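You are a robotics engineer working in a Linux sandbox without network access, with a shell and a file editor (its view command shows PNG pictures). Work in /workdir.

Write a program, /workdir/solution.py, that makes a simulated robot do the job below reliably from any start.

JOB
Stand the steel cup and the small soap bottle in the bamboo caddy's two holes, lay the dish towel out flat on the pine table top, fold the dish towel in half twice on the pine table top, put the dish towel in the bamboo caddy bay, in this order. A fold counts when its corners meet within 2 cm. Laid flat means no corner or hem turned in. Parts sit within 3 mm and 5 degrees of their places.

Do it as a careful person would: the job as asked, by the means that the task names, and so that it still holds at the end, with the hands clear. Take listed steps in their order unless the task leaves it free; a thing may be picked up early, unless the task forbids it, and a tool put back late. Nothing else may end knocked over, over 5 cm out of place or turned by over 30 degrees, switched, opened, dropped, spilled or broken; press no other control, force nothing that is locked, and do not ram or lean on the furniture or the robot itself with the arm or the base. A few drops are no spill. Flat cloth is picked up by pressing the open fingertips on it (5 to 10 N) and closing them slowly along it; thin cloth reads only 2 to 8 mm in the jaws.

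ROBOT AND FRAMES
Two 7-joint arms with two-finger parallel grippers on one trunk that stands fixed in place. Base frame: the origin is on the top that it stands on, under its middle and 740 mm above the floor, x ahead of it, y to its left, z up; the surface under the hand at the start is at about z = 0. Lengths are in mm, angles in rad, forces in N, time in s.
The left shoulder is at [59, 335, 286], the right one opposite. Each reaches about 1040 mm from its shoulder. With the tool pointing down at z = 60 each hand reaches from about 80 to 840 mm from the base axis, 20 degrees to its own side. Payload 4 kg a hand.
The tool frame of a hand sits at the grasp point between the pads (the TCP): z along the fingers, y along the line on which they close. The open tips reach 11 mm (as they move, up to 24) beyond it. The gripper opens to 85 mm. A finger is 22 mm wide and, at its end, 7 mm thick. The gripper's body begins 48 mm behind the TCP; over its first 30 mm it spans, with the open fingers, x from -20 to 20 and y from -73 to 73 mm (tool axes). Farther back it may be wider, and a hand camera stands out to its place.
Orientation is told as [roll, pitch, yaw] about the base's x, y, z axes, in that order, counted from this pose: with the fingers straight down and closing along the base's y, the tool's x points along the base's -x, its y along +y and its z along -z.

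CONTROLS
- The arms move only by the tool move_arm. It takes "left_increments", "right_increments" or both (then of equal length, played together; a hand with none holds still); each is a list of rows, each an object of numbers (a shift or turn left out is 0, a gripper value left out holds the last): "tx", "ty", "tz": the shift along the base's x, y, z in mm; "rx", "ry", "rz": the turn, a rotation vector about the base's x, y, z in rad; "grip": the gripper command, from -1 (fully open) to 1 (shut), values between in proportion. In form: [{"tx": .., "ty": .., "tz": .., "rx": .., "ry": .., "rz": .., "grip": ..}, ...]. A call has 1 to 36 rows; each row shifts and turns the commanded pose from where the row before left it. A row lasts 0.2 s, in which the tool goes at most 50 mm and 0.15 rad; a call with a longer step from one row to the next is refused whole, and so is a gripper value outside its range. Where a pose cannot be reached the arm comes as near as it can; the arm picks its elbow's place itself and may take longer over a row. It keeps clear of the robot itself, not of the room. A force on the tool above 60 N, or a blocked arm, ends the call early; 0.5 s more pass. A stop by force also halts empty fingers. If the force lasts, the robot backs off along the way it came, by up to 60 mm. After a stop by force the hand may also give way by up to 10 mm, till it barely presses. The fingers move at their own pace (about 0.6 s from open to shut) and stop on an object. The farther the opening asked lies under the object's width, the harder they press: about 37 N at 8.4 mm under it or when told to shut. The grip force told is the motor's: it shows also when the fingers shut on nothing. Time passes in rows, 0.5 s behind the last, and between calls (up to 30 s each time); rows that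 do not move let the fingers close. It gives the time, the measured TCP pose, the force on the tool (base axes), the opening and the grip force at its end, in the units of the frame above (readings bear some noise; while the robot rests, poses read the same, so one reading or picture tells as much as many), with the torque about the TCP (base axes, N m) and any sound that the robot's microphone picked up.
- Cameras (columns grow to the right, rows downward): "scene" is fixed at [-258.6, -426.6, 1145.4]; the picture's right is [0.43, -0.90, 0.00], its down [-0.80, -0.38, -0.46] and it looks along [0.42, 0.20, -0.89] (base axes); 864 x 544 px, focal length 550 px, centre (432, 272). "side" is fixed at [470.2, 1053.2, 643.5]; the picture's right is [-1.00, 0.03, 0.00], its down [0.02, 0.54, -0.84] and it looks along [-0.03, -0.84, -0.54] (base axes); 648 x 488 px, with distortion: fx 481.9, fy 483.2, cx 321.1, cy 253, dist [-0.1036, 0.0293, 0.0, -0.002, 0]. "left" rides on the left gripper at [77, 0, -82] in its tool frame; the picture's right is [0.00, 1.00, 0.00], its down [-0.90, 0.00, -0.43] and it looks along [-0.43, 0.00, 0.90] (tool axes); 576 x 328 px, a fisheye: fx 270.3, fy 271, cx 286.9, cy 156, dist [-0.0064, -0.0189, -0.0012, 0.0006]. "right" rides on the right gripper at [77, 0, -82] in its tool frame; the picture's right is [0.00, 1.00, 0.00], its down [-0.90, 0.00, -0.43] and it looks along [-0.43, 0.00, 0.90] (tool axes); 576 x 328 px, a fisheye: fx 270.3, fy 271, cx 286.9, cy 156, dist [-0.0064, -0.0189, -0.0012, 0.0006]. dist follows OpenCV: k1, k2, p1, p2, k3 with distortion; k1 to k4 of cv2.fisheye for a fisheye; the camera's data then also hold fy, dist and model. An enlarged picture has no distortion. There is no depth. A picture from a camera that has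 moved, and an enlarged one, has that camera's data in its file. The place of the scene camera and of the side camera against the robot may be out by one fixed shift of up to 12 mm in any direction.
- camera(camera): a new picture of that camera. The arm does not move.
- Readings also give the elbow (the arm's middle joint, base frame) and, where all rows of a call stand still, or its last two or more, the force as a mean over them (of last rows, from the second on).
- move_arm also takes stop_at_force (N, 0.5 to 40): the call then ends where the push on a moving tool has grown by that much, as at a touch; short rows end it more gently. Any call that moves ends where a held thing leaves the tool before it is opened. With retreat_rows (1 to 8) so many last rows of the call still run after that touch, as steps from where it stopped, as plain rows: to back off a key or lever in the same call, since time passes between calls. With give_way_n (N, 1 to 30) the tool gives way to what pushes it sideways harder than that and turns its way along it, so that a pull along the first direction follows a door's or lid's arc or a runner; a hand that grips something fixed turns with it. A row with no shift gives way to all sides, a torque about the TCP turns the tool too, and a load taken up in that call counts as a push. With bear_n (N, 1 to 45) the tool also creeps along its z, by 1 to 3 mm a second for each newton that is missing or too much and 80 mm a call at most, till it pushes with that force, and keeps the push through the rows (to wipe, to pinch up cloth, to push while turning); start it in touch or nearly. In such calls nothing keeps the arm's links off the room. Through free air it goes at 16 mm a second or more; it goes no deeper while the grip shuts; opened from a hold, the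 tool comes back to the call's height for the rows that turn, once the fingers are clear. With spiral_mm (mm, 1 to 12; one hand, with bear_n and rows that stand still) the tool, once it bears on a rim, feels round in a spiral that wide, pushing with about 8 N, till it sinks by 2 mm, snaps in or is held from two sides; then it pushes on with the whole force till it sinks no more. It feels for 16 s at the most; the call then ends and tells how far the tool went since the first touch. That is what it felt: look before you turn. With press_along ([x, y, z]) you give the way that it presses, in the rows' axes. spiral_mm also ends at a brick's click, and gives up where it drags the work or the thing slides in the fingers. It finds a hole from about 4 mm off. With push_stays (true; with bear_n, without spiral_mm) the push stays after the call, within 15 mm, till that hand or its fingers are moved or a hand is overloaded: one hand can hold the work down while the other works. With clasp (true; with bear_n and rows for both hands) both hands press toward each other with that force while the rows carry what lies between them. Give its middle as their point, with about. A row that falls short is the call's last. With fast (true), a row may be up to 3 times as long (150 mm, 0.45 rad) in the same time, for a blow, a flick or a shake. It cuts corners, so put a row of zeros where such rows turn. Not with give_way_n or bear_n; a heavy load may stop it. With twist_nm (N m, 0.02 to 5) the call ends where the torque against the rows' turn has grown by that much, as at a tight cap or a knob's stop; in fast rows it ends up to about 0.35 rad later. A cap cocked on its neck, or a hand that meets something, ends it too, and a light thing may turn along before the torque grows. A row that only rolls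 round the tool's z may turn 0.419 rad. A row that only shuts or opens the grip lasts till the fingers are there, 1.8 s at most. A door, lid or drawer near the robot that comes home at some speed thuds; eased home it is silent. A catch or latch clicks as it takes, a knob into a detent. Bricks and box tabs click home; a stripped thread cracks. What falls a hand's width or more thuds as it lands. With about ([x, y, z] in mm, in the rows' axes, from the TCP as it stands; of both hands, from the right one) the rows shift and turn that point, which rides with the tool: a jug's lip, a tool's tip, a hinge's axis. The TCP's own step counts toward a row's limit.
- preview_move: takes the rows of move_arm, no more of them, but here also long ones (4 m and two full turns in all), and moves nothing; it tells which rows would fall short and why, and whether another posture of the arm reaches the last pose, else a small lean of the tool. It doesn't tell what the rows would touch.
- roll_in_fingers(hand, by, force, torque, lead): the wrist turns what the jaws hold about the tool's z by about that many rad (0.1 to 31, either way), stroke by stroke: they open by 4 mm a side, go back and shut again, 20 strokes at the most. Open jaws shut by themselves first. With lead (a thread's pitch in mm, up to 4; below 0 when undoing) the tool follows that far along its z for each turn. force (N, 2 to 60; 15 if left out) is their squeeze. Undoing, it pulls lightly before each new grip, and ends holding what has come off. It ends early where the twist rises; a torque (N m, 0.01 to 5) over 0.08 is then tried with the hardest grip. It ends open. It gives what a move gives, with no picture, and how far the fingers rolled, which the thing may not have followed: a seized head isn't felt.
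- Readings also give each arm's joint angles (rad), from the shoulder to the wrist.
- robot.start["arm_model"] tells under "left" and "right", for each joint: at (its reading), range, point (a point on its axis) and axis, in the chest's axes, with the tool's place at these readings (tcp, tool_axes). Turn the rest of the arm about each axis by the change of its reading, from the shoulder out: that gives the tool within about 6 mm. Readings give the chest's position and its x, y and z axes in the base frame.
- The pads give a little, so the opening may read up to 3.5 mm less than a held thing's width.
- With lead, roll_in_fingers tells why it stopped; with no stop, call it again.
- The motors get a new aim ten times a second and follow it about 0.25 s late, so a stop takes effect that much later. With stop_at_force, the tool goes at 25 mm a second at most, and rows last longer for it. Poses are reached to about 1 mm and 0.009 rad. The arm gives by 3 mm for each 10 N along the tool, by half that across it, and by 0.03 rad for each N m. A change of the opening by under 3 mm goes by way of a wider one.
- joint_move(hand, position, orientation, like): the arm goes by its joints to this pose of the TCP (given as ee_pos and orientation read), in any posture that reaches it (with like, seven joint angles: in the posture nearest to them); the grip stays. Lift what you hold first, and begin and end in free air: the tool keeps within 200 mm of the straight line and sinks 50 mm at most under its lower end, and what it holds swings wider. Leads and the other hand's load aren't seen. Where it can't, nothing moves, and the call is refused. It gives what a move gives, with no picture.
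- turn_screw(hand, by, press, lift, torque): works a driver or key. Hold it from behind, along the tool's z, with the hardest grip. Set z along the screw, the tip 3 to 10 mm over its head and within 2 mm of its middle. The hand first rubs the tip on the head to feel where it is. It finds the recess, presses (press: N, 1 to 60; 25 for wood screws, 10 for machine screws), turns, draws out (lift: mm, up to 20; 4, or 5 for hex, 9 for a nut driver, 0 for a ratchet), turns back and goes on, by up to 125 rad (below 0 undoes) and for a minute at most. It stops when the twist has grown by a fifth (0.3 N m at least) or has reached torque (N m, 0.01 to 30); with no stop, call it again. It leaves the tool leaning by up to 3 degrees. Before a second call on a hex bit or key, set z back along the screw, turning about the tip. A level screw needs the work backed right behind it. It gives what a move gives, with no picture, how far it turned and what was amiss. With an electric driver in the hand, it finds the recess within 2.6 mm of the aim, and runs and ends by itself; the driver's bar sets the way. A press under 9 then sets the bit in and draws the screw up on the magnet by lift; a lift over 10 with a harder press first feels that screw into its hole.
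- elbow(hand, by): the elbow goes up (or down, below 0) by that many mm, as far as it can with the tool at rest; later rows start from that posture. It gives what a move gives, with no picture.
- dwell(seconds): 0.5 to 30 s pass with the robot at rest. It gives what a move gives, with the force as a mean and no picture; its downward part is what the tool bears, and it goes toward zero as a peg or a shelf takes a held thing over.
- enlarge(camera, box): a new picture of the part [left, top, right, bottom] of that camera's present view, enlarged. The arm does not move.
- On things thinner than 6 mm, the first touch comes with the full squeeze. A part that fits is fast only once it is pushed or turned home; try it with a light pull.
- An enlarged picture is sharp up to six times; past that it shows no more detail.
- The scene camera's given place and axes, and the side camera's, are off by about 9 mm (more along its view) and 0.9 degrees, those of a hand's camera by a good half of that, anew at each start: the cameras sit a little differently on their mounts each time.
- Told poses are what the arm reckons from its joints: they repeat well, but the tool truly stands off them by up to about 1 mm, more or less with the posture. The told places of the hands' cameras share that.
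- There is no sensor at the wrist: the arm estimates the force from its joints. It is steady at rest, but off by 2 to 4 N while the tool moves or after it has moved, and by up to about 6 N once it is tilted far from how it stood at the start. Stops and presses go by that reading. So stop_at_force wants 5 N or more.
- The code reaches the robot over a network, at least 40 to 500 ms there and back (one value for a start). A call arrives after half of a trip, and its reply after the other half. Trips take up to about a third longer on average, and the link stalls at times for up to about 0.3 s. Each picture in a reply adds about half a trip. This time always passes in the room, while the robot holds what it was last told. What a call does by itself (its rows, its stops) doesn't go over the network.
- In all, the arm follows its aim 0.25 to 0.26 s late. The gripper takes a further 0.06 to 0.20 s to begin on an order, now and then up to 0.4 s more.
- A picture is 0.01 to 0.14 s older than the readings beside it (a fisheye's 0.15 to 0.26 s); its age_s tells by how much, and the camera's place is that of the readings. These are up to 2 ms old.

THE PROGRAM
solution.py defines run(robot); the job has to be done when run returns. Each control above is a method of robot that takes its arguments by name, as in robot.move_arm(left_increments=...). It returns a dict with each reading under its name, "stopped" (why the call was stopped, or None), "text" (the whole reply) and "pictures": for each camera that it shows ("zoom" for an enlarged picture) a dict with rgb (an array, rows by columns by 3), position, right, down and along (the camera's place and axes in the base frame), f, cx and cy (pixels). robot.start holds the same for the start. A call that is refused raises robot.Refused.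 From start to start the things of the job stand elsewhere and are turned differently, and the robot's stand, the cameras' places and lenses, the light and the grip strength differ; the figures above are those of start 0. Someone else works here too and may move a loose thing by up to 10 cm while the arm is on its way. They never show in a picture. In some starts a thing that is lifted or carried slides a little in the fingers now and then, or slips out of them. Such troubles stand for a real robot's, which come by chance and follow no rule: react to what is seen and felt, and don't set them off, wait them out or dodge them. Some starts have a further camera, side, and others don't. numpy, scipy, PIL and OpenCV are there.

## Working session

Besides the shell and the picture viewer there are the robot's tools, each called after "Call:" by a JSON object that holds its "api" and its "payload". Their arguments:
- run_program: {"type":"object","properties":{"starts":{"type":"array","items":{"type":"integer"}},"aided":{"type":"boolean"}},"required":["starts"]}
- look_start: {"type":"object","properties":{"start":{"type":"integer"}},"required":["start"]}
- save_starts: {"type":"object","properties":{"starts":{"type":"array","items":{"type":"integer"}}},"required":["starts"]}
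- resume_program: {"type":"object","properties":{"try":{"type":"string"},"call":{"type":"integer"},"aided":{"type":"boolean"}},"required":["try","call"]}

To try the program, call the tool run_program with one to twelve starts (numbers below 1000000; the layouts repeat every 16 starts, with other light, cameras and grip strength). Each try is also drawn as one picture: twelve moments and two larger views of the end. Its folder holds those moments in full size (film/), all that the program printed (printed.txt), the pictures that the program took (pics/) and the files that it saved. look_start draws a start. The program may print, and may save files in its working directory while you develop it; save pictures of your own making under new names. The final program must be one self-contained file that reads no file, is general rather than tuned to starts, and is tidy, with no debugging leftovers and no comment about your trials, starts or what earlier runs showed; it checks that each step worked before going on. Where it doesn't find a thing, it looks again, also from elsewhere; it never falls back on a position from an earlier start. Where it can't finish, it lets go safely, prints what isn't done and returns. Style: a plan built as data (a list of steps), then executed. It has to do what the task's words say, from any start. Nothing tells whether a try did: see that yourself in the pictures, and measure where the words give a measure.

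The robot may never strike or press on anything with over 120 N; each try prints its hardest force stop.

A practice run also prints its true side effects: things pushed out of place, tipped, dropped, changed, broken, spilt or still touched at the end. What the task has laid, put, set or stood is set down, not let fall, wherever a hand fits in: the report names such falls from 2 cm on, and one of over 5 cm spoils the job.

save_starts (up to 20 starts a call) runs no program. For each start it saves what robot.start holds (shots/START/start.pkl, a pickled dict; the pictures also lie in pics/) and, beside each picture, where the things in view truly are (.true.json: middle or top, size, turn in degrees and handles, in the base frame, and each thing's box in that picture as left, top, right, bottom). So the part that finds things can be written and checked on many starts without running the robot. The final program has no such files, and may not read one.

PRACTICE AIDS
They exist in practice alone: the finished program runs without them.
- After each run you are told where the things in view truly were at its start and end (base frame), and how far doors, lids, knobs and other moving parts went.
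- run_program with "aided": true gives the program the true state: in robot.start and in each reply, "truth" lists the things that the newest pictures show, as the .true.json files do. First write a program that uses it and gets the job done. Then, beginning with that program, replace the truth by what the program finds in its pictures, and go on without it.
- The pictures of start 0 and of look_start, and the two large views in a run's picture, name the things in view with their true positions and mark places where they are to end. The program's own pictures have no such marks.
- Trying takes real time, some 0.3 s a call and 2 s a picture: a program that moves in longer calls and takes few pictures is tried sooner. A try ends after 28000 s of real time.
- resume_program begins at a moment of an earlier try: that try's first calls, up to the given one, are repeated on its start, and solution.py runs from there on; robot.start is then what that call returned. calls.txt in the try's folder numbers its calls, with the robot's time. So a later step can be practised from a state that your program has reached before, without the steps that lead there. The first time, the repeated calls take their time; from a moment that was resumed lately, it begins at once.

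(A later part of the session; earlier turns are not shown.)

```bash
cd /workdir && cat dev/p4_cloth.py dev/p5_eyes.py dev/p6_vessel.py
```

```text
# ---------------------------------------------------------------- seeing the towel

TOWEL_LENGTH, TOWEL_WIDTH = 411.0, 291.0
STRIPE_INSETS, STRIPE_HALF, STRIPE_PITCH = (21.0, 34.0), 7.0, 59.0


@dataclass
class Corner:
    """A corner of the towel; `long` and `short` run along its hems, and `blunt` of its point is missing."""
    p: np.ndarray
    long: np.ndarray
    short: np.ndarray
    score: float = 0.0
    blunt: float = 0.0
    sharp: float = 0.0


class Cloth:
    """The towel as seen from above: maps of where it is, and of its white stripes."""

    def __init__(self, views, room, z=2.0):
        self.grid = grid = Grid((60, room.right), (room.back + 12, room.right + 1260), 1.5)
        cover, white, core, weight = np.zeros((4,) + grid.xy.shape[:2], np.float32)
        for view in views:
            yellow, strength, _ = tints(view.rgb)
            free = view.read(cv2.erode(view.free(), np.ones((5, 5)), borderValue=0), grid.level(z))
            free = (free > 0.99) * np.maximum(-unit(grid.level(z) - view.position)[..., 2], 0) ** 4
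            free = (free / np.maximum(view.position[2], 50) ** 2).astype(np.float32)
            pale = ramp(strength, 0.75, 0.45)
            yellow = yellow + 0.15 * ramp(blur(view.rgb[..., 1], 0.8), 215, 240)
            cover += free * view.read(ramp(yellow - 0.02 - 0.16 * ramp(strength, 0.45, 1.1), -0.04, 0.08), grid.level(z))
            white += free * view.read(pale, grid.level(z))
            core += free * view.read(ramp(yellow, 0.25, 0.35) * (1 - pale), grid.level(z))
            weight += free
        self.seen = (weight > 0).astype(np.float32)
        cover, white, core = (layer / np.maximum(weight, 1e-12) for layer in (cover, white, core))
        core = ndimage.binary_opening(core > 0.5, np.ones((3, 3)))
        between = cv2.morphologyEx(core.astype(np.uint8), cv2.MORPH_CLOSE, (disc(12, grid.step) > 0).astype(np.uint8))
        cover = np.maximum(cover, between * (white > 0.3))
        near = cv2.distanceTransform((~core).astype(np.uint8), cv2.DIST_L2, 3) * grid.step < 18
        labels, count = ndimage.label(ndimage.binary_opening((cover > 0.5) & near, np.ones((3, 3))))
        sizes = np.bincount(labels[core], minlength=count + 1)[1:]
        self.mask = ndimage.binary_fill_holes(labels == 1 + np.argmax(sizes)) if count else labels > 0
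        self.area = self.mask.sum() * grid.step ** 2
        self.share = self.area / (TOWEL_LENGTH * TOWEL_WIDTH)
        self.cover = np.where(ndimage.binary_erosion(self.mask, iterations=2), 1,
                              cover * ndimage.binary_dilation(self.mask, iterations=2)).astype(np.float32)
        self.white = white * self.cover

    def middle(self):
        return self.grid.xy[self.mask].mean(axis=0)

    def outline(self):
        contour = max(cv2.findContours(self.mask.astype(np.uint8), cv2.RETR_EXTERNAL, cv2.CHAIN_APPROX_NONE)[0], key=len)
        return self.grid.place(contour[:, 0, ::-1])

    def cut_off(self):
        """The points of the outline beyond which nothing was seen."""
        outline = self.outline()
        inside = outline[:, 0] < self.grid.xy[-1, 0, 0] - 20
        return outline[inside & (self.grid.read(cv2.erode(self.seen, np.ones((7, 7))), outline) < 0.5)]

    def around(self, place, radius):
        return self.mask & (np.linalg.norm(self.grid.xy - place, axis=-1) < radius)

    def grain(self, region):
        """The direction in which the stripes mostly run in a region."""
        inside = region & ndimage.binary_erosion(self.mask, iterations=3)
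        along_x, along_y = (slope[inside] for slope in np.gradient(blur(self.white, 1.5)))
        return across(toward(np.angle(((along_x + 1j * along_y) ** 2).sum()) / 2))

    def tips(self):
        """The pointed places of the outline, each taken for a corner."""
        outline, tips = self.outline(), []
        crowd = self.grid.read(cv2.filter2D(self.cover, -1, disc(24, self.grid.step)), outline)
        pointed = (crowd < 0.42) & (crowd <= ndimage.minimum_filter1d(crowd, 25, mode="wrap"))
        for tip, share in sorted(zip(outline[pointed], crowd[pointed]), key=lambda pair: pair[1]):
            if all(dist(tip, other.p) > 25 for other in tips):
                near = self.around(tip, 50)
                inward, long = self.grid.xy[near].mean(axis=0) - tip, self.grain(near)
                long, short = (np.copysign(1, way @ inward) * way for way in (long, across(long)))
                corner = self.squared(tip, long, short)
                tips.append(corner if dist(corner.p, tip) < 25 else Corner(tip, long, short))
                tips[-1].sharp = float(0.42 - share)
        return tips

    def hems(self):
        """Pairs of tips, the left one first, each with a merit that tells how like the ends of a long hem they look."""
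        found = []
        for pair in combinations(sorted(self.tips(), key=lambda tip: -tip.p[1]), 2):
            span = pair[1].p - pair[0].p
            excess, ends = np.linalg.norm(span) - TOWEL_LENGTH - 10, []
            merit = -max(excess / 17, -excess / 150)
            for tip, long in zip(pair, (unit(span), -unit(span))):
                agrees = max(tip.long @ long, 0) ** 2
                merit += agrees * (1 + 3 * tip.score) + 3 * tip.sharp
                short = np.copysign(1, across(long) @ (tip.long + tip.short)) * across(long)
                ends.append(tip if agrees > 0.75 else Corner(tip.p, long, short))
            if np.linalg.norm(span) > 220:
                found.append((merit, ends))
        return found

    def sides(self):
        """The four outermost tips, as two pairs that share a long side, the nearer pair and the left tips first."""
        outline, long = self.outline(), self.grain(self.mask)
        long = long * np.sign(-long[1])
        return [[self.squared(outline[np.argmin(outline @ (along + short))], along, short) for along in (long, -long)]
                for short in (across(long), -across(long))]

    def squared(self, tip, long, short):
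        """The corner in which the two edges beside a tip meet, scored by the stripes next to it."""
        outline, lines = self.outline(), []
        off = outline - tip
        for along, aside in ((long, short), (short, long)):
            points = outline[(off @ along > 24) & (off @ along < 85) & (np.abs(off @ aside) < 0.5 * (off @ along) + 8)]
            if len(points) >= 10:
                line = cv2.fitLine(points.astype(np.float32), cv2.DIST_HUBER, 0, 0.01, 0.01)[:, 0].astype(float)
                lines.append((line[2:], line[:2] * np.sign(line[:2] @ along)))
        if len(lines) < 2 or abs(lines[0][1] @ lines[1][1]) > 0.6:
            return Corner(tip, long, short)
        (a, long), (b, short) = lines
        p = a + long * ((b - a) @ across(short)) / (long @ across(short))
        blunt = ((outline - p) @ unit(long + short))[np.linalg.norm(outline - p, axis=1) < 60].min(initial=60)
        score = max(self.striped(p, long, short, inset + shift, 112)
                    for inset in STRIPE_INSETS for shift in (-3, -1.5, 0, 1.5, 3))
        return Corner(p, long, short, score, float(blunt))

    def striped(self, p, long, short, inset, depth):
        """How well the stripes beside a corner match those of a hem that lies flat, from 0 to 1."""
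        u, v = np.arange(14, 42, 3.0), np.arange(1, depth, 1.0)
        white = self.grid.read(self.white, p + u[:, None, None] * long + v[:, None] * short).mean(axis=0)
        wanted = np.abs((v - inset + STRIPE_PITCH / 2) % STRIPE_PITCH - STRIPE_PITCH / 2) < STRIPE_HALF
        return float(np.minimum(white, wanted).sum() / np.maximum(white, wanted).sum())

    def edge_at(self, place, outward):
        """Where the outline crosses the line through a place, farthest in this direction."""
        outline = self.outline()
        off = outline - place
        return place + outward * (off @ outward)[np.abs(off @ across(outward)) < 10].max(initial=0.0)

    def shift_to(self, later, place, radius=45.0, most=14.0, stripes=False):
        """How the outline near a place, and the stripes if asked, have shifted in a later look; None if not found again."""
        if later.area < 300:
            return None
        shifts, misses = Grid((-most, -most), (most + 1, most + 1), 1.0).xy.reshape(-1, 2), []
        for then, now in ((self.mask, later.mask), (self.white > 0.5, later.white > 0.5))[:1 + stripes]:
            points = self.grid.xy[then ^ ndimage.binary_erosion(then)]
            points = points[np.linalg.norm(points - place, axis=1) < radius]
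            points = points[later.grid.read(cv2.erode(later.seen, np.ones((9, 9))), points) > 0.5]
            away = ndimage.distance_transform_edt(now == ndimage.binary_erosion(now), later.grid.step)
            misses += [later.grid.read(np.minimum(away, 8).astype(np.float32), point + shifts) for point in points]
        if len(misses) < 12:
            return np.zeros(2)
        misses = np.mean(misses, axis=0) + 0.5 * np.linalg.norm(shifts, axis=1) / most
        return shifts[np.argmin(misses)] if misses.min() < 4.5 else None

    def box(self):
        """The middle, the length and the width of the smallest rectangle round the towel, and the direction of its length."""
        middle, size, angle = cv2.minAreaRect(self.outline().astype(np.float32))
        along = toward(np.radians(angle + 90 * (size[1] > size[0])))
        return np.array(middle), max(size), min(size), along * np.copysign(1, -along[1])
# ---------------------------------------------------------------- looking

HEADINGS = (0.0, 0.5, -0.5, 1.0, -1.0, 1.5, -1.5, 2.0, -2.0)


class Eyes:
    """Takes pictures with the hands' cameras."""

    def __init__(self, body):
        self.body = body
        self.offsets = {hand: [] for hand in HANDS}
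        height, width = body.robot.start["pictures"]["left"]["rgb"].shape[:2]
        self.box = [(width - height) // 2, 0, (width + height) // 2, height]

    def picture(self, hand):
        body, offsets = self.body, self.offsets[hand]
        view = View(body.robot.enlarge(camera=hand, box=self.box)["pictures"]["zoom"], gap=body.gap(hand))
        if len(offsets) < 3 and view.gap > FULL_GAP - 2:
            offset = mount_offset(view)
            if offset is not None:
                offsets.append(offset)
        view.mount(self.offset(hand))
        return view

    def first_views(self):
        """The hands' wide pictures from the start."""
        for hand in HANDS:
            self.picture(hand)
        return [View(self.body.robot.start["pictures"][hand], self.offset(hand), self.body.gap(hand)) for hand in HANDS]

    def offset(self, hand):
        return np.median(self.offsets[hand], axis=0) if self.offsets[hand] else np.zeros(6)

    def look_round(self, hand, spot, height):
        """A picture from above, taken from the side that leaves the arm most at ease."""
        shoulder = self.body.chains[hand].points[1, :2]
        headings = sorted(np.arange(-np.pi, np.pi, np.pi / 8),
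                          key=lambda h: abs(dist(spot - (0.3 * height + 170) * toward(h), shoulder) - 430))
        return self.look(hand, spot, height, headings[:8])

    def look(self, hand, spot, height, headings=HEADINGS):
        """A picture from above, with the spot in the middle of what the fingers leave free."""
        def poses():
            for tilt, z in ((0.0, height), (-0.25, height), (0.25, height), (0.0, 0.8 * height)):
                for heading in headings:
                    R = grip_frame(heading, CAMERA_TILT + tilt)
                    camera = at(spot - z * np.tan(0.29 + tilt) * toward(heading), z)
                    yield Pose(camera - R @ CAMERA_PLACE, R, FULL_GAP)

        if not self.body.go_to_any(hand, poses()):
            raise Trouble(f"the {hand} hand cannot look at {np.round(spot)}")
        return self.picture(hand)


SEARCH_SPOTS = ((-330, 230), (-600, 130), (-120, 170), (-480, 330), (-330, 520), (-680, 260), (-330, 90))


class Site:
    """What is known of the room, the caddy and the vessels; SEARCH_SPOTS count from the room's corner."""

    def __init__(self, body, eyes):
        self.body, self.eyes = body, eyes
        self.caddy, self.empty, self.views = None, [CUP, BOTTLE], []
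        self.places, self.lost_near = {}, {}

    def survey(self):
        """Finds the walls, then the caddy and the vessels."""
        body = self.body
        if not self.views:
            self.views = [(view, 4) for view in self.eyes.first_views()]
        self.views.append((View(body.robot.camera(camera="scene")["pictures"]["scene"]), 0.4))
        walls = find_walls(self.views)
        if None in walls:
            raise Trouble("the walls behind the table do not show")
        body.room = Room(walls[0] - 12, walls[1] + 15)
        for hand, chain in body.chains.items():
            body.room.put(hand + " pillar", chain.points[1], chain.points[1, 2] + 55, rounding=50)
        views = self.search(lambda: self.caddy and len(self.places) == 2)
        walls = find_walls(self.views + [(view, 8) for view in views])
        body.room.back, body.room.right = walls[0] - 8, walls[1] + 8
        self.inspect_caddy()

    def search(self, found, near=()):
        """Looks from place after place for the caddy and for the vessels that are missing, till `found()`."""
        room, views = self.body.room, []
        for spot in [*near, *(np.add(spot, (room.back, room.right)) for spot in SEARCH_SPOTS)]:
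            try:
                views.append(self.eyes.look_round("right", spot, 360))
            except Trouble:
                continue
            for vessel in self.empty:
                place = None if vessel in self.places else find_vessel(views[-1], vessel, room)
                if place is not None:
                    self.note_vessel(vessel, place)
            if not self.caddy:
                self.note_caddy(find_caddy(views))
            if found():
                return views
        missing = [vessel.name for vessel in self.empty if vessel not in self.places] + ["caddy"] * (not self.caddy)
        raise Trouble("not found: " + ", ".join(missing))

    def note_vessel(self, vessel, place, foot=0.0):
        if place is None:
            self.lost_near[vessel] = self.places.pop(vessel)
        else:
            self.places[vessel] = place
            self.body.room.put(vessel.name, place, foot + vessel.height, rounding=vessel.radius)

    def note_caddy(self, caddy):
        if caddy:
            self.caddy = caddy
            self.body.room.put("caddy", caddy.middle, CADDY_TOP, CADDY_HALF, toward(caddy.yaw))
            for vessel in {CUP, BOTTLE} - set(self.empty):
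                self.note_vessel(vessel, caddy.place(vessel.hole), CADDY_FLOOR)

    def locate(self, vessel):
        if vessel not in self.places:
            self.search(lambda: vessel in self.places, [self.lost_near[vessel]])
            self.inspect_caddy()
        return self.places[vessel]

    def confirm_in_hole(self, vessel):
        """Looks whether a vessel stands in its hole."""
        self.empty.remove(vessel)
        self.note_caddy(self.caddy)
        try:
            view, hole = self.inspect_caddy(), self.caddy.place(vessel.hole)
            seen = fit_vessel(view, vessel, hole, 9, CADDY_FLOOR)
            note("confirm", vessel.name, seen is not None and seen - hole)  # dev
            if seen is None or dist(seen, hole) > 6:
                raise Trouble(f"the {vessel.name} is not in its hole")
        except Trouble:
            self.empty.append(vessel)
            self.note_vessel(vessel, None)
            raise

    def inspect_caddy(self):
        """Takes the caddy's exact place afresh; gives the picture that shows it."""
        for local, height in (((-110, 0), 280), ((-40, 0), 380), ((-100, 0), 330), ((40, 0), 400)):
            view = self.eyes.look_round("right", self.caddy.place(local), height)
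            caddy = fit_caddy(view, self.caddy, self.empty)
            if not caddy:
                self.note_caddy(find_caddy([view], None if len(self.empty) == 2 else self.caddy.yaw))
                caddy = fit_caddy(view, self.caddy, self.empty)
            if caddy:
                self.note_caddy(caddy)
                return view
        raise Trouble("the caddy's edges do not show")
# ---------------------------------------------------------------- standing the cup and the bottle in the caddy

LOW_CARRY, SWUNG_CARRY, HIGH_CARRY, HOVER = 58.0, 74.0, 140.0, 38.0
LEANS = (0.0, 0.3, -0.3, 0.6, 0.9, -0.6)


@dataclass
class Hold:
    """How the hand stands to an upright vessel."""
    vessel: Vessel
    heading: float
    lean: float

    def pose(self, xy, foot, gap=None):
        return Pose(at(xy, foot + self.vessel.grip_height), grip_frame(self.heading, self.lean), gap)

    def over(self, xy, foot=0.0, gap=None):
        return self.pose(xy, foot + self.vessel.height - self.vessel.grip_height + HOVER, gap)

    def taking(self, xy, height=SWUNG_CARRY):
        return [self.over(xy, 0, FULL_GAP), self.pose(xy, 0), self.pose(xy, height, 0)]

    def placing(self, xy, height=SWUNG_CARRY):
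        return [self.pose(xy, height, 0), self.pose(xy, CADDY_FLOOR),
                self.pose(xy, CADDY_FLOOR, 2 * self.vessel.radius + 16), self.over(xy, CADDY_FLOOR)]

    def load(self):
        """A ball round the vessel's lower part, in the tool's frame."""
        return np.r_[-(self.vessel.grip_height - 20) * grip_frame(0, self.lean)[2], self.vessel.radius + 7]


class Porter:
    """Stands the vessels in their holes."""

    def __init__(self, site):
        self.site, self.body, self.eyes, self.hand = site, site.body, site.eyes, "right"

    def merit(self, path):
        return self.body.best_posture(self.hand, path[:1], path[1:])[0]

    def holds(self, vessel, lean, path):
        """The few holds with which the arm has most room for a path, each with its merit."""
        holds = [Hold(vessel, heading, lean) for heading in np.arange(-np.pi, np.pi, np.pi / 12)]
        rated = [(self.merit(path(hold)), hold) for hold in holds]
        rated.sort(key=lambda entry: abs(entry[1].heading + 0.4) - min(entry[0], 18))
        return [entry for entry in rated[:6] if entry[0] > 2]

    def arc(self, start, end, vessel):
        """A pose between two others, on an arc round the shoulder; None if the vessel would not pass there."""
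        shoulder, between = self.body.chains[self.hand].points[1, :2], blend(start, end, 2)[0]
        radius = (dist(start.p[:2], shoulder) + dist(end.p[:2], shoulder)) / 2
        between.p[:2] = shoulder + radius * unit(between.p[:2] - shoulder)
        feet = np.array([[pose.p] for pose in densify([start, between, end], 15)])
        feet[..., 2] += vessel.radius - vessel.grip_height
        return between if self.body.room.clearance(feet, np.array([vessel.radius]), vessel.name).min() > 10 else None

    def plan(self, vessel, place, hole):
        """The holds at both ends and the level way between them; no way where the arm has to change its posture."""
        best = (0, None)
        for lean in LEANS:
            pairs = list(product(self.holds(vessel, lean, lambda hold: hold.taking(place)),
                                 self.holds(vessel, lean, lambda hold: hold.placing(hole))))
            pairs.sort(key=lambda pair: abs(pair[0][1].heading - pair[1][1].heading))
            for (first_merit, first), (last_merit, last) in pairs[:8]:
                options = [(min(first_merit, last_merit, 18) / 2, (first, [], last))]
                for height in (LOW_CARRY, HIGH_CARRY):
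                    taking, placing = first.taking(place, height), last.placing(hole, height)
                    between = self.arc(taking[-1], placing[0], vessel)
                    if between:
                        merit = self.merit([*taking, between, *placing])
                        options.append((merit, (first, [taking[-1], between, placing[0]], last)))
                        break
                best = max(best, *options, key=lambda option: option[0])
                if best[0] >= 12:
                    return best[1]
        if best[1] is None:
            raise Trouble(f"the {vessel.name} is out of reach")
        return best[1]

    def stand(self, vessel):
        """Takes a vessel to its hole and looks whether it stands in it."""
        body, site = self.body, self.site
        place, hole = site.locate(vessel), site.caddy.place(vessel.hole)
        body.target = vessel.name
        first, way, last = self.plan(vessel, place, hole)
        try:
            place = self.grasp(first, place, [*way, *last.placing(hole)] if way else first.taking(place)[2:])
            self.carry(first, way, last, hole)
            self.insert(last, hole)
        except Trouble:
            if self.holds_fast(vessel) and dist(body.pose(self.hand).p, first.pose(place, 0).p) > 8:
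                self.carry(last, [], first, place)
                body.move({self.hand: [first.pose(place, -8)]}, stride=5, stop_at_force=6)
            raise
        finally:
            self.let_go(first)
        site.confirm_in_hole(vessel)

    def holds_fast(self, vessel):
        return abs(self.body.gap(self.hand) - 2 * vessel.radius + 1) < 4

    def grasp(self, hold, place, later):
        """Grips the vessel after a close look at it; gives its exact place."""
        body, hand, vessel = self.body, self.hand, hold.vessel
        body.reach(hand, [hold.over(place, 0, FULL_GAP)], [hold.pose(place, 0), *later])
        seen = fit_vessel(self.eyes.picture(hand), vessel, place, 24)
        self.site.note_vessel(vessel, seen)
        if seen is None or dist(seen, place) > 9:
            raise Trouble(f"the {vessel.name} has moved")
        body.move({hand: [hold.over(seen)]})
        stopped = body.move({hand: [hold.pose(seen, 0)]}, stride=10, stop_at_force=8)
        self.site.note_vessel(vessel, None)
        if stopped:
            raise Trouble(f"the hand met something on its way down to the {vessel.name}")
        body.set_gap([hand], 0)
        if not self.holds_fast(vessel):
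            raise Trouble(f"the fingers missed the {vessel.name}")
        return seen

    def carry(self, first, way, last, goal):
        """Lifts the vessel and brings it over the goal, along the level way if there is one."""
        body, hand, vessel = self.body, self.hand, first.vessel
        body.move({hand: [body.pose(hand).at_height(way[0].p[2] if way else vessel.grip_height + SWUNG_CARRY)]}, stride=20)
        if way:
            body.move({hand: way[1:]}, stride=30)
        else:
            body.chains[hand].load = first.load()
            body.reach(hand, [last.pose(goal, SWUNG_CARRY)], [last.pose(goal, LOW_CARRY)])
            body.chains[hand].load = NO_LOAD
        body.move({hand: [last.pose(goal, LOW_CARRY)]}, stride=25, rest=1)
        if not self.holds_fast(vessel):
            raise Trouble(f"the {vessel.name} slipped out")

    def insert(self, hold, hole):
        """Lowers the vessel till it touches, and feels for the hole if it stands on the rim."""
        body, hand = self.body, self.hand

        def on_rim():
            return body.pose(hand).p[2] - hold.vessel.grip_height > CADDY_TOP - 12

        body.move({hand: [hold.pose(hole, -4)]}, stride=5, stop_at_force=6)
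        if on_rim():
            body.play({hand: [STILL] * 3}, bear_n=8, spiral_mm=7, press_along=[0, 0, -1])
            body.move({hand: [body.pose(hand).at_height(hold.vessel.grip_height - 4)]}, stride=5, stop_at_force=6)
        if on_rim():
            raise Trouble(f"the {hold.vessel.name} does not go into its hole")

    def let_go(self, hold):
        """Opens the fingers and lifts them clear of the vessel."""
        body, hand = self.body, self.hand
        body.chains[hand].load = NO_LOAD
        if body.gap(hand) < 2 * hold.vessel.radius + 10:
            body.set_gap([hand], 2 * hold.vessel.radius + 16)
        here = body.pose(hand)
        body.move({hand: [here.at_height(max(here.p[2], hold.over(here.p, CADDY_FLOOR).p[2]))]}, stride=20)
        body.set_gap([hand], FULL_GAP)
        body.target = None
```

```bash
cd /workdir && cat dev/p7_towel.py
```

```text
# ---------------------------------------------------------------- holding cloth

CORNER_INSET, RISE, LAYER = 38.0, 70.0, 2.0
SWEEP_GAP, SWEEP_LENGTH = 48.0, 62.0


def tips_at(xy, z, R, gap=0.0):
    """The pose that has the fingertips over a point, with their lowest edge at the height z."""
    tilt = 8 * abs(R[2, 0]) + (gap / 2 + 5) * abs(R[2, 1])
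    return Pose(at(xy, z + tilt) - tip_reach(gap) * R[:, 2], R, gap)


def levelled(R):
    """The upright frame nearest to this one."""
    axis = np.cross(R[:, 2], -UP)
    return turn(unit(axis) * np.arccos(np.clip(-R[2, 2], -1, 1))) @ R


def with_rise(poses):
    return [*poses, poses[-1].shifted(RISE * UP, FULL_GAP)]


@dataclass
class Sweep:
    """The hinder one of the open fingers strokes a turned-back hem out along `way`, goes on to its corner and presses it."""
    way: np.ndarray
    to_corner: np.ndarray
    z: float
    floor: float

    def poses(self, xy, R, lean):
        end, last = xy + self.way, tipped(R, self.way, lean)
        return [tips_at(xy, self.z, R, SWEEP_GAP), tips_at(end, self.z, last, SWEEP_GAP),
                *(tips_at(end + self.to_corner, z, last, SWEEP_GAP) for z in (self.z, self.floor))]


def hem_sweep(hand, outward, z, floor):
    return Sweep(SWEEP_LENGTH * outward, -SIDES[hand] * (CORNER_INSET - 10) * across(outward), z, floor)


@dataclass(frozen=True)
class Bite:
    """How far inside an edge the inner finger comes down, and how wide the fingers stand.

    The outer finger stands lower by `step`; the hand follows it by the share `follow` of its closing.
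    """
    depth: float
    gap: float
    step: float = 0.0
    follow: float = 0.0


HEM_BITE, TOP_BITE = Bite(42, 48), Bite(52, 44)


@dataclass
class Pinch:
    """A hold across an edge or a line of the cloth."""
    hand: str
    edge: np.ndarray
    inward: np.ndarray
    heading: float
    lean: float
    bite: Bite

    def middle(self, gap=0.0):
        bite = self.bite
        return self.edge + (bite.depth - bite.gap / 2 + bite.follow * (bite.gap - gap) / 2) * self.inward

    def closing(self, gap, z=0.0):
        R = tipped(grip_frame(self.heading, self.lean), self.inward, self.bite.step / (max(gap, 14) + 7))
        return tips_at(self.middle(gap), z, R, gap)

    def approach(self):
        down = self.closing(self.bite.gap)
        return [down.shifted(-95 * down.R[:, 2], FULL_GAP), down.shifted(18 * UP, down.gap), down]

    def turned(self, inward):
        """The upright frame in which the held cloth runs from the fingers in this direction."""
        return grip_frame(self.heading + wrap(bearing(inward) - bearing(self.inward)))


def pinches(hand, edge, inward, bite=HEM_BITE):
    """The ways of pinching an edge at a point, the squarest first."""
    for skew, lean in ((0, 0), (0, 0.25), (0, -0.25), (0, 0.5), (0, -0.5), (0.35, 0.3), (-0.35, 0.3),
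                       (0.35, -0.3), (-0.35, -0.3), (0.35, 0.55), (-0.35, 0.55)):
        angle = bearing(inward) + skew
        for heading in sorted(wrap(angle + np.array([-0.5, 0.5]) * np.pi), key=lambda h: abs(h - 0.3 * SIDES[hand])):
            yield Pinch(hand, edge, toward(angle), heading, lean, bite)


class ClothHands:
    """Looks at the towel, pinches it and lets it go."""

    def __init__(self, site):
        self.site, self.body, self.eyes = site, site.body, site.eyes
        self.spot, self.cloth, self.seen_from = None, None, None
        self.in_doubt = dict.fromkeys(HANDS, False)

    @property
    def home(self):
        """The middle of the near hem of the towel where it is laid out."""
        beside_caddy = self.site.caddy.place(CADDY_HALF * [[1, 1], [1, -1], [-1, 1], [-1, -1]])[:, 1].max()
        return np.array([min(self.body.room.back - TOWEL_WIDTH - 80, 320.0), max(beside_caddy + TOWEL_LENGTH / 2 + 60, 0.0)])

    def park(self, hand, farther=0.0):
        """Takes a hand out of the way, to its own side."""
        body, here, middle = self.body, self.body.pose(hand), self.home[1] + SIDES[hand] * farther
        if SIDES[hand] * (here.p[1] - middle) > 290 and here.p[2] > 150:
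            return
        headings = sorted(HEADINGS, key=lambda h: abs(wrap(h - bearing(here.R[:, 0]))))
        if not body.go_to_any(hand, (Pose(np.array([x, middle + SIDES[hand] * y, 180.0]),
                                          tipped(grip_frame(heading), AHEAD, 0.2), FULL_GAP)
                                     for heading, y, x in product(headings, (310, 360), (460, 400, 520)))):
            raise Trouble(f"the {hand} hand finds no place to wait")

    def rough_spots(self):
        """Places at which to look for the towel, the likeliest first."""
        room = self.body.room
        if self.spot is not None:
            yield self.spot
        cloth = Cloth([View(self.body.robot.camera(camera="scene")["pictures"]["scene"])], room)
        if cloth.area > 1500:
            yield cloth.middle()
        for behind, beside in product((280, 480), (950, 650, 350)):
            yield np.array([room.back - behind, room.right + beside])

    def survey(self, height=410.0):
        """Looks at the towel from above, from more places if it does not show whole, unless it was just looked at."""
        if self.seen_from is self.body.state:
            return self.cloth
        for spot in self.rough_spots():
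            hand, views = "left" if spot[1] > self.home[1] - 170 else "right", []
            self.park(other_hand(hand))
            for _ in range(4):
                views.append(self.eyes.look(hand, spot, height))
                cloth = Cloth(views, self.body.room)
                hidden = cloth.cut_off() if cloth.area > 3000 else []
                if len(hidden) < 4:
                    break
                spot = hidden[np.argmax(np.linalg.norm(hidden - spot, axis=1))]
                spot = spot + 90 * unit(cloth.middle() - spot)
            if cloth.area > 3000:
                self.spot, self.cloth, self.seen_from = cloth.middle(), cloth, self.body.state
                return cloth
        raise Trouble("the towel is not in sight")

    def holds(self, hand):
        return 0.6 < self.body.gap(hand) < 25

    def check_holds(self, hands):
        if not all(self.holds(hand) for hand in hands):
            raise Trouble("the towel is not in the fingers")

    def tips(self, hand):
        here = self.body.pose(hand)
        return here.p + tip_reach(self.body.gap(hand)) * here.R[:, 2]

    def plan(self, hand, ways):
        """Of the ways (pinch, poses after it, ...), the first with room for the arm; None if there is none."""
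        plan = self.body.choose(hand, ((way[0].approach(), with_rise(way[1]), way) for way in ways), enough=12)
        return plan and plan[2]

    def touch(self, hand, down):
        """Lowers the fingertips onto the table or the cloth."""
        self.body.move({hand: [down.shifted(18 * UP, down.gap)]}, stride=30)
        if not self.body.move({hand: [down.shifted(-8 * UP)]}, stride=5, stop_at_force=6):
            raise Trouble("the fingertips met no table")

    def set_on(self, pinch, later, *_):
        """Sets the open fingers on the place of a pinch after a close look at it; gives how far off it lay."""
        body, hand = self.body, pinch.hand
        body.reach(hand, pinch.approach(), with_rise(later))
        shift = self.cloth.shift_to(Cloth([self.eyes.picture(hand)], body.room), pinch.edge)
        note("take", hand, pinch.edge.round(), round(pinch.heading, 1), pinch.lean, shift)  # dev
        self.in_doubt[hand] = shift is None and not self.in_doubt[hand]
        if self.in_doubt[hand]:
            raise Trouble("the towel seems to have moved")
        shift = np.zeros(2) if shift is None else shift
        pinch.edge = pinch.edge + shift
        self.touch(hand, pinch.approach()[-1])
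        return shift

    def close(self, *held):
        """Closes the fingers slowly while they bear on the cloth, and lifts them a little."""
        rows = {}
        for pinch in held:
            poses = [pinch.closing(gap) for gap in np.linspace(pinch.bite.gap, 0, 10)]
            rows[pinch.hand] = [STILL] + [{**row_between(a, b), "tz": 0.0} for a, b in zip(poses, poses[1:])]
        self.body.play(rows, bear_n=7, press_along=[0, 0, -1])
        self.body.play({hand: [{"tz": 6.0}, {"tz": 6.0}, STILL] for hand in rows})
        note("gap", [self.body.gap(hand) for hand in rows])  # dev
        self.check_holds(rows)

    def release(self, hands, sweeps=None, corner=True):
        """Opens the fingers and rises; the hands that have a sweep first stroke the held edge out."""
        body, places = self.body, {hand: self.tips(hand)[:2] for hand in hands}
        body.play({hand: [{"grip": grip_for(gap)} for gap in np.linspace(0, SWEEP_GAP, 5)[1:]] for hand in hands})
        if sweeps:
            watch("opened", hands[0])  # dev
            ways = {hand: [sweep.poses(places[hand], body.pose(hand).R, lean) for lean in (0.45, 0.3, 0.15, 0.0)] for hand, sweep in sweeps.items()}
            ways = {hand: next((w for w in ways[hand] if not body.snag(hand, densify([body.pose(hand), *with_rise(w)]), 1.0)), ways[hand][-1]) for hand in ways}
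            body.move({hand: w[:2] for hand, w in ways.items()}, stride=8)
            watch("swept", hands[0])  # dev
            if corner:
                body.move({hand: w[2:] for hand, w in ways.items()}, stride=8, rest=1)
                note("press", [body.force(hand)[2].round() for hand in ways])  # dev
        self.rise(hands)

    def rise(self, hands):
        body = self.body
        body.move({hand: [body.pose(hand).shifted(35 * UP), body.pose(hand).shifted(RISE * UP, FULL_GAP)]
                   for hand in hands}, stride=25)

    def let_go(self):
        """Sets down whatever the hands still hold, and lifts them clear."""
        body = self.body
        holding = [hand for hand in HANDS if self.holds(hand)]
        if any(self.tips(hand)[2] > 30 for hand in holding):
            def lowered(hand, ahead):
                xy, R = self.tips(hand)[:2], body.pose(hand).R
                if ahead:
                    xy = self.home + [ahead, xy[1] - self.home[1] if len(holding) > 1 else SIDES[hand] * 150]
                return [[tips_at(xy, 8, frame)] for frame in (levelled(R), R)]

            body.move_somehow(({hand: lowered(hand, ahead) for hand in holding} for ahead in (80, 170, 0)), stride=25)
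        for hand in sorted(HANDS, key=lambda hand: -body.pose(hand).p[2]):
            here = body.pose(hand)
            if body.gap(hand) < FULL_GAP - 5 or here.p[2] < 80:
                tops = [here.at_height(max(here.p[2], z)).shifted(at(aside * unit(self.home + [140, 0] - here.p[:2]), 0))
                        for aside, z in product((0, 60), (110, 170))]
                body.move_somehow([{hand: [[Pose(here.p, here.R, gap)] * 3 + [top, Pose(top.p, top.R, FULL_GAP)]
                                           for gap, top in product((max(body.gap(hand), 45), 15), tops)]}])


# ---------------------------------------------------------------- spreading the towel

HANG_HEIGHT, TAUT, PULL = TOWEL_WIDTH + 15, 190.0, 400.0
MOST_ROUNDS, FUSSY_LAYS = 24, 5


def hem_point(cloth, corner):
    """The point of the long hem at which a corner is held."""
    line = corner.p + CORNER_INSET * corner.long + np.arange(-30, 75, 1.5)[:, None] * corner.short
    return line[np.argmax(cloth.grid.read(cloth.cover, line) > 0.5)]


def turns_over(hand, corner):
    """Whether the towel is turned over when this hand lays it out by this corner."""
    return SIDES[hand] * (across(corner.long) @ corner.short) < 0


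def flaw(cloth):
    """How far the towel is from lying flat; below 1 no corner or hem is turned in."""
    sides = cloth.sides()
    corners = [*sides[0], *sides[1]]
    return max((1 - cloth.share) / 0.03,
               (TOWEL_WIDTH - min(dist(a.p, b.p) for a, b in zip(*sides))) / 10,
               (TOWEL_LENGTH - min(dist(a.p, b.p) for a, b in sides)) / 14,
               max(corner.blunt for corner in corners) / 8,
               (0.85 - min(corner.score for corner in corners)) / 0.3)


class Spreader:
    """Lays the towel out flat."""

    def __init__(self, hands):
        self.hands, self.body, self.flips = hands, hands.body, 0

    def lies_flat(self):
        """Whether the towel lies flat at its place; after many lays a corner with a set crease is let pass."""
        cloth = self.hands.survey()
        in_place = dist(cloth.middle(), self.hands.home + [TOWEL_WIDTH / 2, 0]) < 60 and abs(cloth.box()[3][0]) < 0.15
        return in_place and flaw(cloth) < 1 + 0.3 * np.clip(self.flips - FUSSY_LAYS + 1, 0, 3)

    def spread(self):
        hands, laid, self.flips = self.hands, False, 0
        for _ in range(MOST_ROUNDS):
            cloth = hands.survey()
            watch("spread", cloth)  # dev
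            if self.lies_flat():
                return
            if cloth.share > 0.8:
                hems = cloth.sides()[::-1 if laid else 1]
                self.flips += laid
            else:
                hems = [ends for _, ends in sorted(cloth.hems() if cloth.share > 0.32 else [], key=self.liking)[:-4:-1]]
            bite = TOP_BITE if is_strip(cloth) and self.body.random.random() < 0.8 else HEM_BITE
            try:
                laid = False
                laid = any(self.lay(ends, bite) for ends in (cloth.sides() if bite is TOP_BITE else hems))
                if not laid:
                    self.pull(cloth)
            except Trouble as trouble:
                note("TROUBLE", trouble)  # dev
                hands.let_go()
        raise Trouble("the towel does not lie flat")

    def liking(self, hem):
        """The merit of a hem for laying the towel out; some chance in it keeps a vain try from being repeated."""
        merit, ends = hem
        return merit - 0.4 * sum(turns_over(*pair) for pair in zip(HANDS, ends)) + 0.5 * self.body.random.random()

    def pull(self, cloth):
        """Draws a tip at the side of a heap across the table, which opens the heap."""
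        hands, middle, home, outline = self.hands, cloth.middle(), self.hands.home, cloth.outline()
        chance = self.body.random
        side = "right" if middle[1] > home[1] + 60 else "left"
        way = unit(home + [160, 380 if side == "left" else -200] - middle)
        goal = middle + min(PULL, (middle[1] - home[1] + 200) / abs(way[1]) if side == "right" else np.inf) * way
        length = unit(np.subtract(*max(combinations(outline[::12], 2), key=lambda ends: dist(*ends))))
        aside = unit(2 * np.copysign(1, across(length) @ way) * across(length) + way)
        tips = sorted(cloth.tips(), key=lambda tip: 40 * chance.random() - tip.p @ aside - 60 * tip.score)
        holds = [(hem_point(cloth, tip), tip.short) for tip in tips if (tip.p - middle) @ aside > 15]
        holds.insert(min(len(holds), chance.integers(3)), (outline[np.argmax(outline @ aside)], -aside))
        holds.append((outline[np.argmax(outline @ way)], -way))
        bite = Bite(chance.uniform(42, 52), 54)

        def plans(hand, hold):
            for pinch in pinches(hand, *hold, bite):
                frame = pinch.turned(pinch.inward - way)
                yield pinch, [pinch.closing(0, 40), tips_at((pinch.middle() + goal) / 2, 90, frame),
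                              tips_at(goal - 40 * way, 40, frame), tips_at(goal, 8, frame)]

        for hold, hand in product(holds, (side, other_hand(side))):
            hands.park(other_hand(hand), 170 * (side == "right"))
            plan = hands.plan(hand, plans(hand, hold))
            if plan:
                break
        else:
            raise Trouble("no side of the towel is in reach")
        note("pull", hand, goal.round())  # dev
        hands.set_on(*plan)
        hands.close(plan[0])
        self.body.move({hand: plan[1]}, stride=25)
        hands.release([hand])
        hands.spot = goal - 200 * way

    def laying(self, hand, heading, half, leans):
        """Poses that hang the towel before the wall, draw it toward the robot onto the table and sweep its hem out."""
        end, y = self.hands.home + [HEM_BITE.depth, SIDES[hand] * half]
        far, (high, low, last) = min(end + TOWEL_WIDTH + 60, self.body.room.back - 32), leans
        marks = ((far - 30, HANG_HEIGHT + 10, high), (far, HANG_HEIGHT - 20, high), (end + 50, 25, low + 0.2), (end, 8, low))
        poses = [tips_at((x, y), z, tipped(grip_frame(heading), AHEAD, angle)) for x, z, angle in marks]
        return poses + hem_sweep(hand, -AHEAD, LAYER, 0).poses(np.array([end, y]), poses[-1].R, last)

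    def layings(self, hand, heading, half):
        for low, last, high in product((0.0, -0.15, -0.3, -0.45), (0.0, 0.2), (1.05, 0.85, 1.2)):
            yield with_rise(self.laying(hand, heading, half, (high, low, last)))

    def plan_hang(self, hand, corner, half, over, bite):
        """A pinch at a corner, the poses after it and the heading at which to hold the hem; None if out of reach."""
        def plans():
            for pinch in pinches(hand, hem_point(self.hands.cloth, corner), corner.short, bite):
                heading = -SIDES[hand] * np.pi / 2 * np.sign(toward(pinch.heading) @ corner.long)
                lifted = tips_at(over + [0, SIDES[hand] * half], HANG_HEIGHT, tipped(grip_frame(heading), AHEAD, 0.9))
                for leans in ((1.05, 0.0, 0.0), (1.05, -0.15, 0.2)):
                    yield pinch, [pinch.closing(0, 50), lifted, *self.laying(hand, heading, 170, leans)], heading

        return self.hands.plan(hand, plans())

    def pinch_hem(self, ends, half, bite):
        """Pinches two tips; gives each hand's plan, or None if the tips are out of reach."""
        hands, cloth = self.hands, self.hands.cloth
        hands.park("left")
        at_wall = np.array([self.body.room.back - 70, hands.home[1]])
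        trailing = np.minimum(2 * cloth.middle() - (ends[0].p + ends[1].p) / 2, [at_wall[0], np.inf])
        for share in (0.9, 0.6, 0.3, 0.0):
            over = at_wall + share * (trailing - at_wall)
            plans = {hand: self.plan_hang(hand, corner, half, over, bite) for hand, corner in zip(HANDS, ends)}
            if all(plans.values()):
                break
        else:
            return None
        hands.set_on(*plans["left"])
        plans["right"] = self.plan_hang("right", ends[1], half, over, bite)
        if not plans["right"]:
            hands.rise(["left"])
            return None
        hands.set_on(*plans["right"])
        hands.close(*(plan[0] for plan in plans.values()))
        return plans

    def lay(self, ends, bite):
        """Lifts the towel by two tips, draws the hem between them taut and lays it out; False if they are out of reach."""
        hands, body = self.hands, self.body
        points = [hem_point(hands.cloth, corner) for corner in ends]
        half = min(dist(*points) / 2 - 12, 155)
        plans = points[0][1] - points[1][1] > 120 and self.pinch_hem(ends, half, bite)
        if not plans:
            return False
        note("lay", [hand for hand, corner in zip(HANDS, ends) if turns_over(hand, corner)], bite.depth)  # dev
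        for lifts in (2, 1):
            ways = {hand: [[*plan[1][:lifts], *way] for way in self.layings(hand, plan[2], half)] for hand, plan in plans.items()}
            if body.try_moves(ways, lifts + 1, stride=30):
                break
        else:
            raise Trouble("the arms have no room to lift the towel")
        body.move({hand: [body.pose(hand).shifted([0, SIDES[hand] * (TAUT - half), 0])] for hand in HANDS},
                  stride=4, stop_at_force=5.5)
        hands.check_holds(HANDS)
        half = (hands.tips("left")[1] - hands.tips("right")[1]) / 2 - 3
        note("taut", round(2 * half + 6))  # dev
        body.move_somehow([{hand: (way[1:] for way in self.layings(hand, plan[2], half)) for hand, plan in plans.items()}],
                          3, stride=20)
        hands.release(HANDS, {hand: hem_sweep(hand, -AHEAD, V["z0"], -1) for hand, corner in zip(HANDS, ends) if turns_over(hand, corner)}, V["c0"])
        hands.spot = hands.home + [TOWEL_WIDTH / 2, 0]
        return True
```

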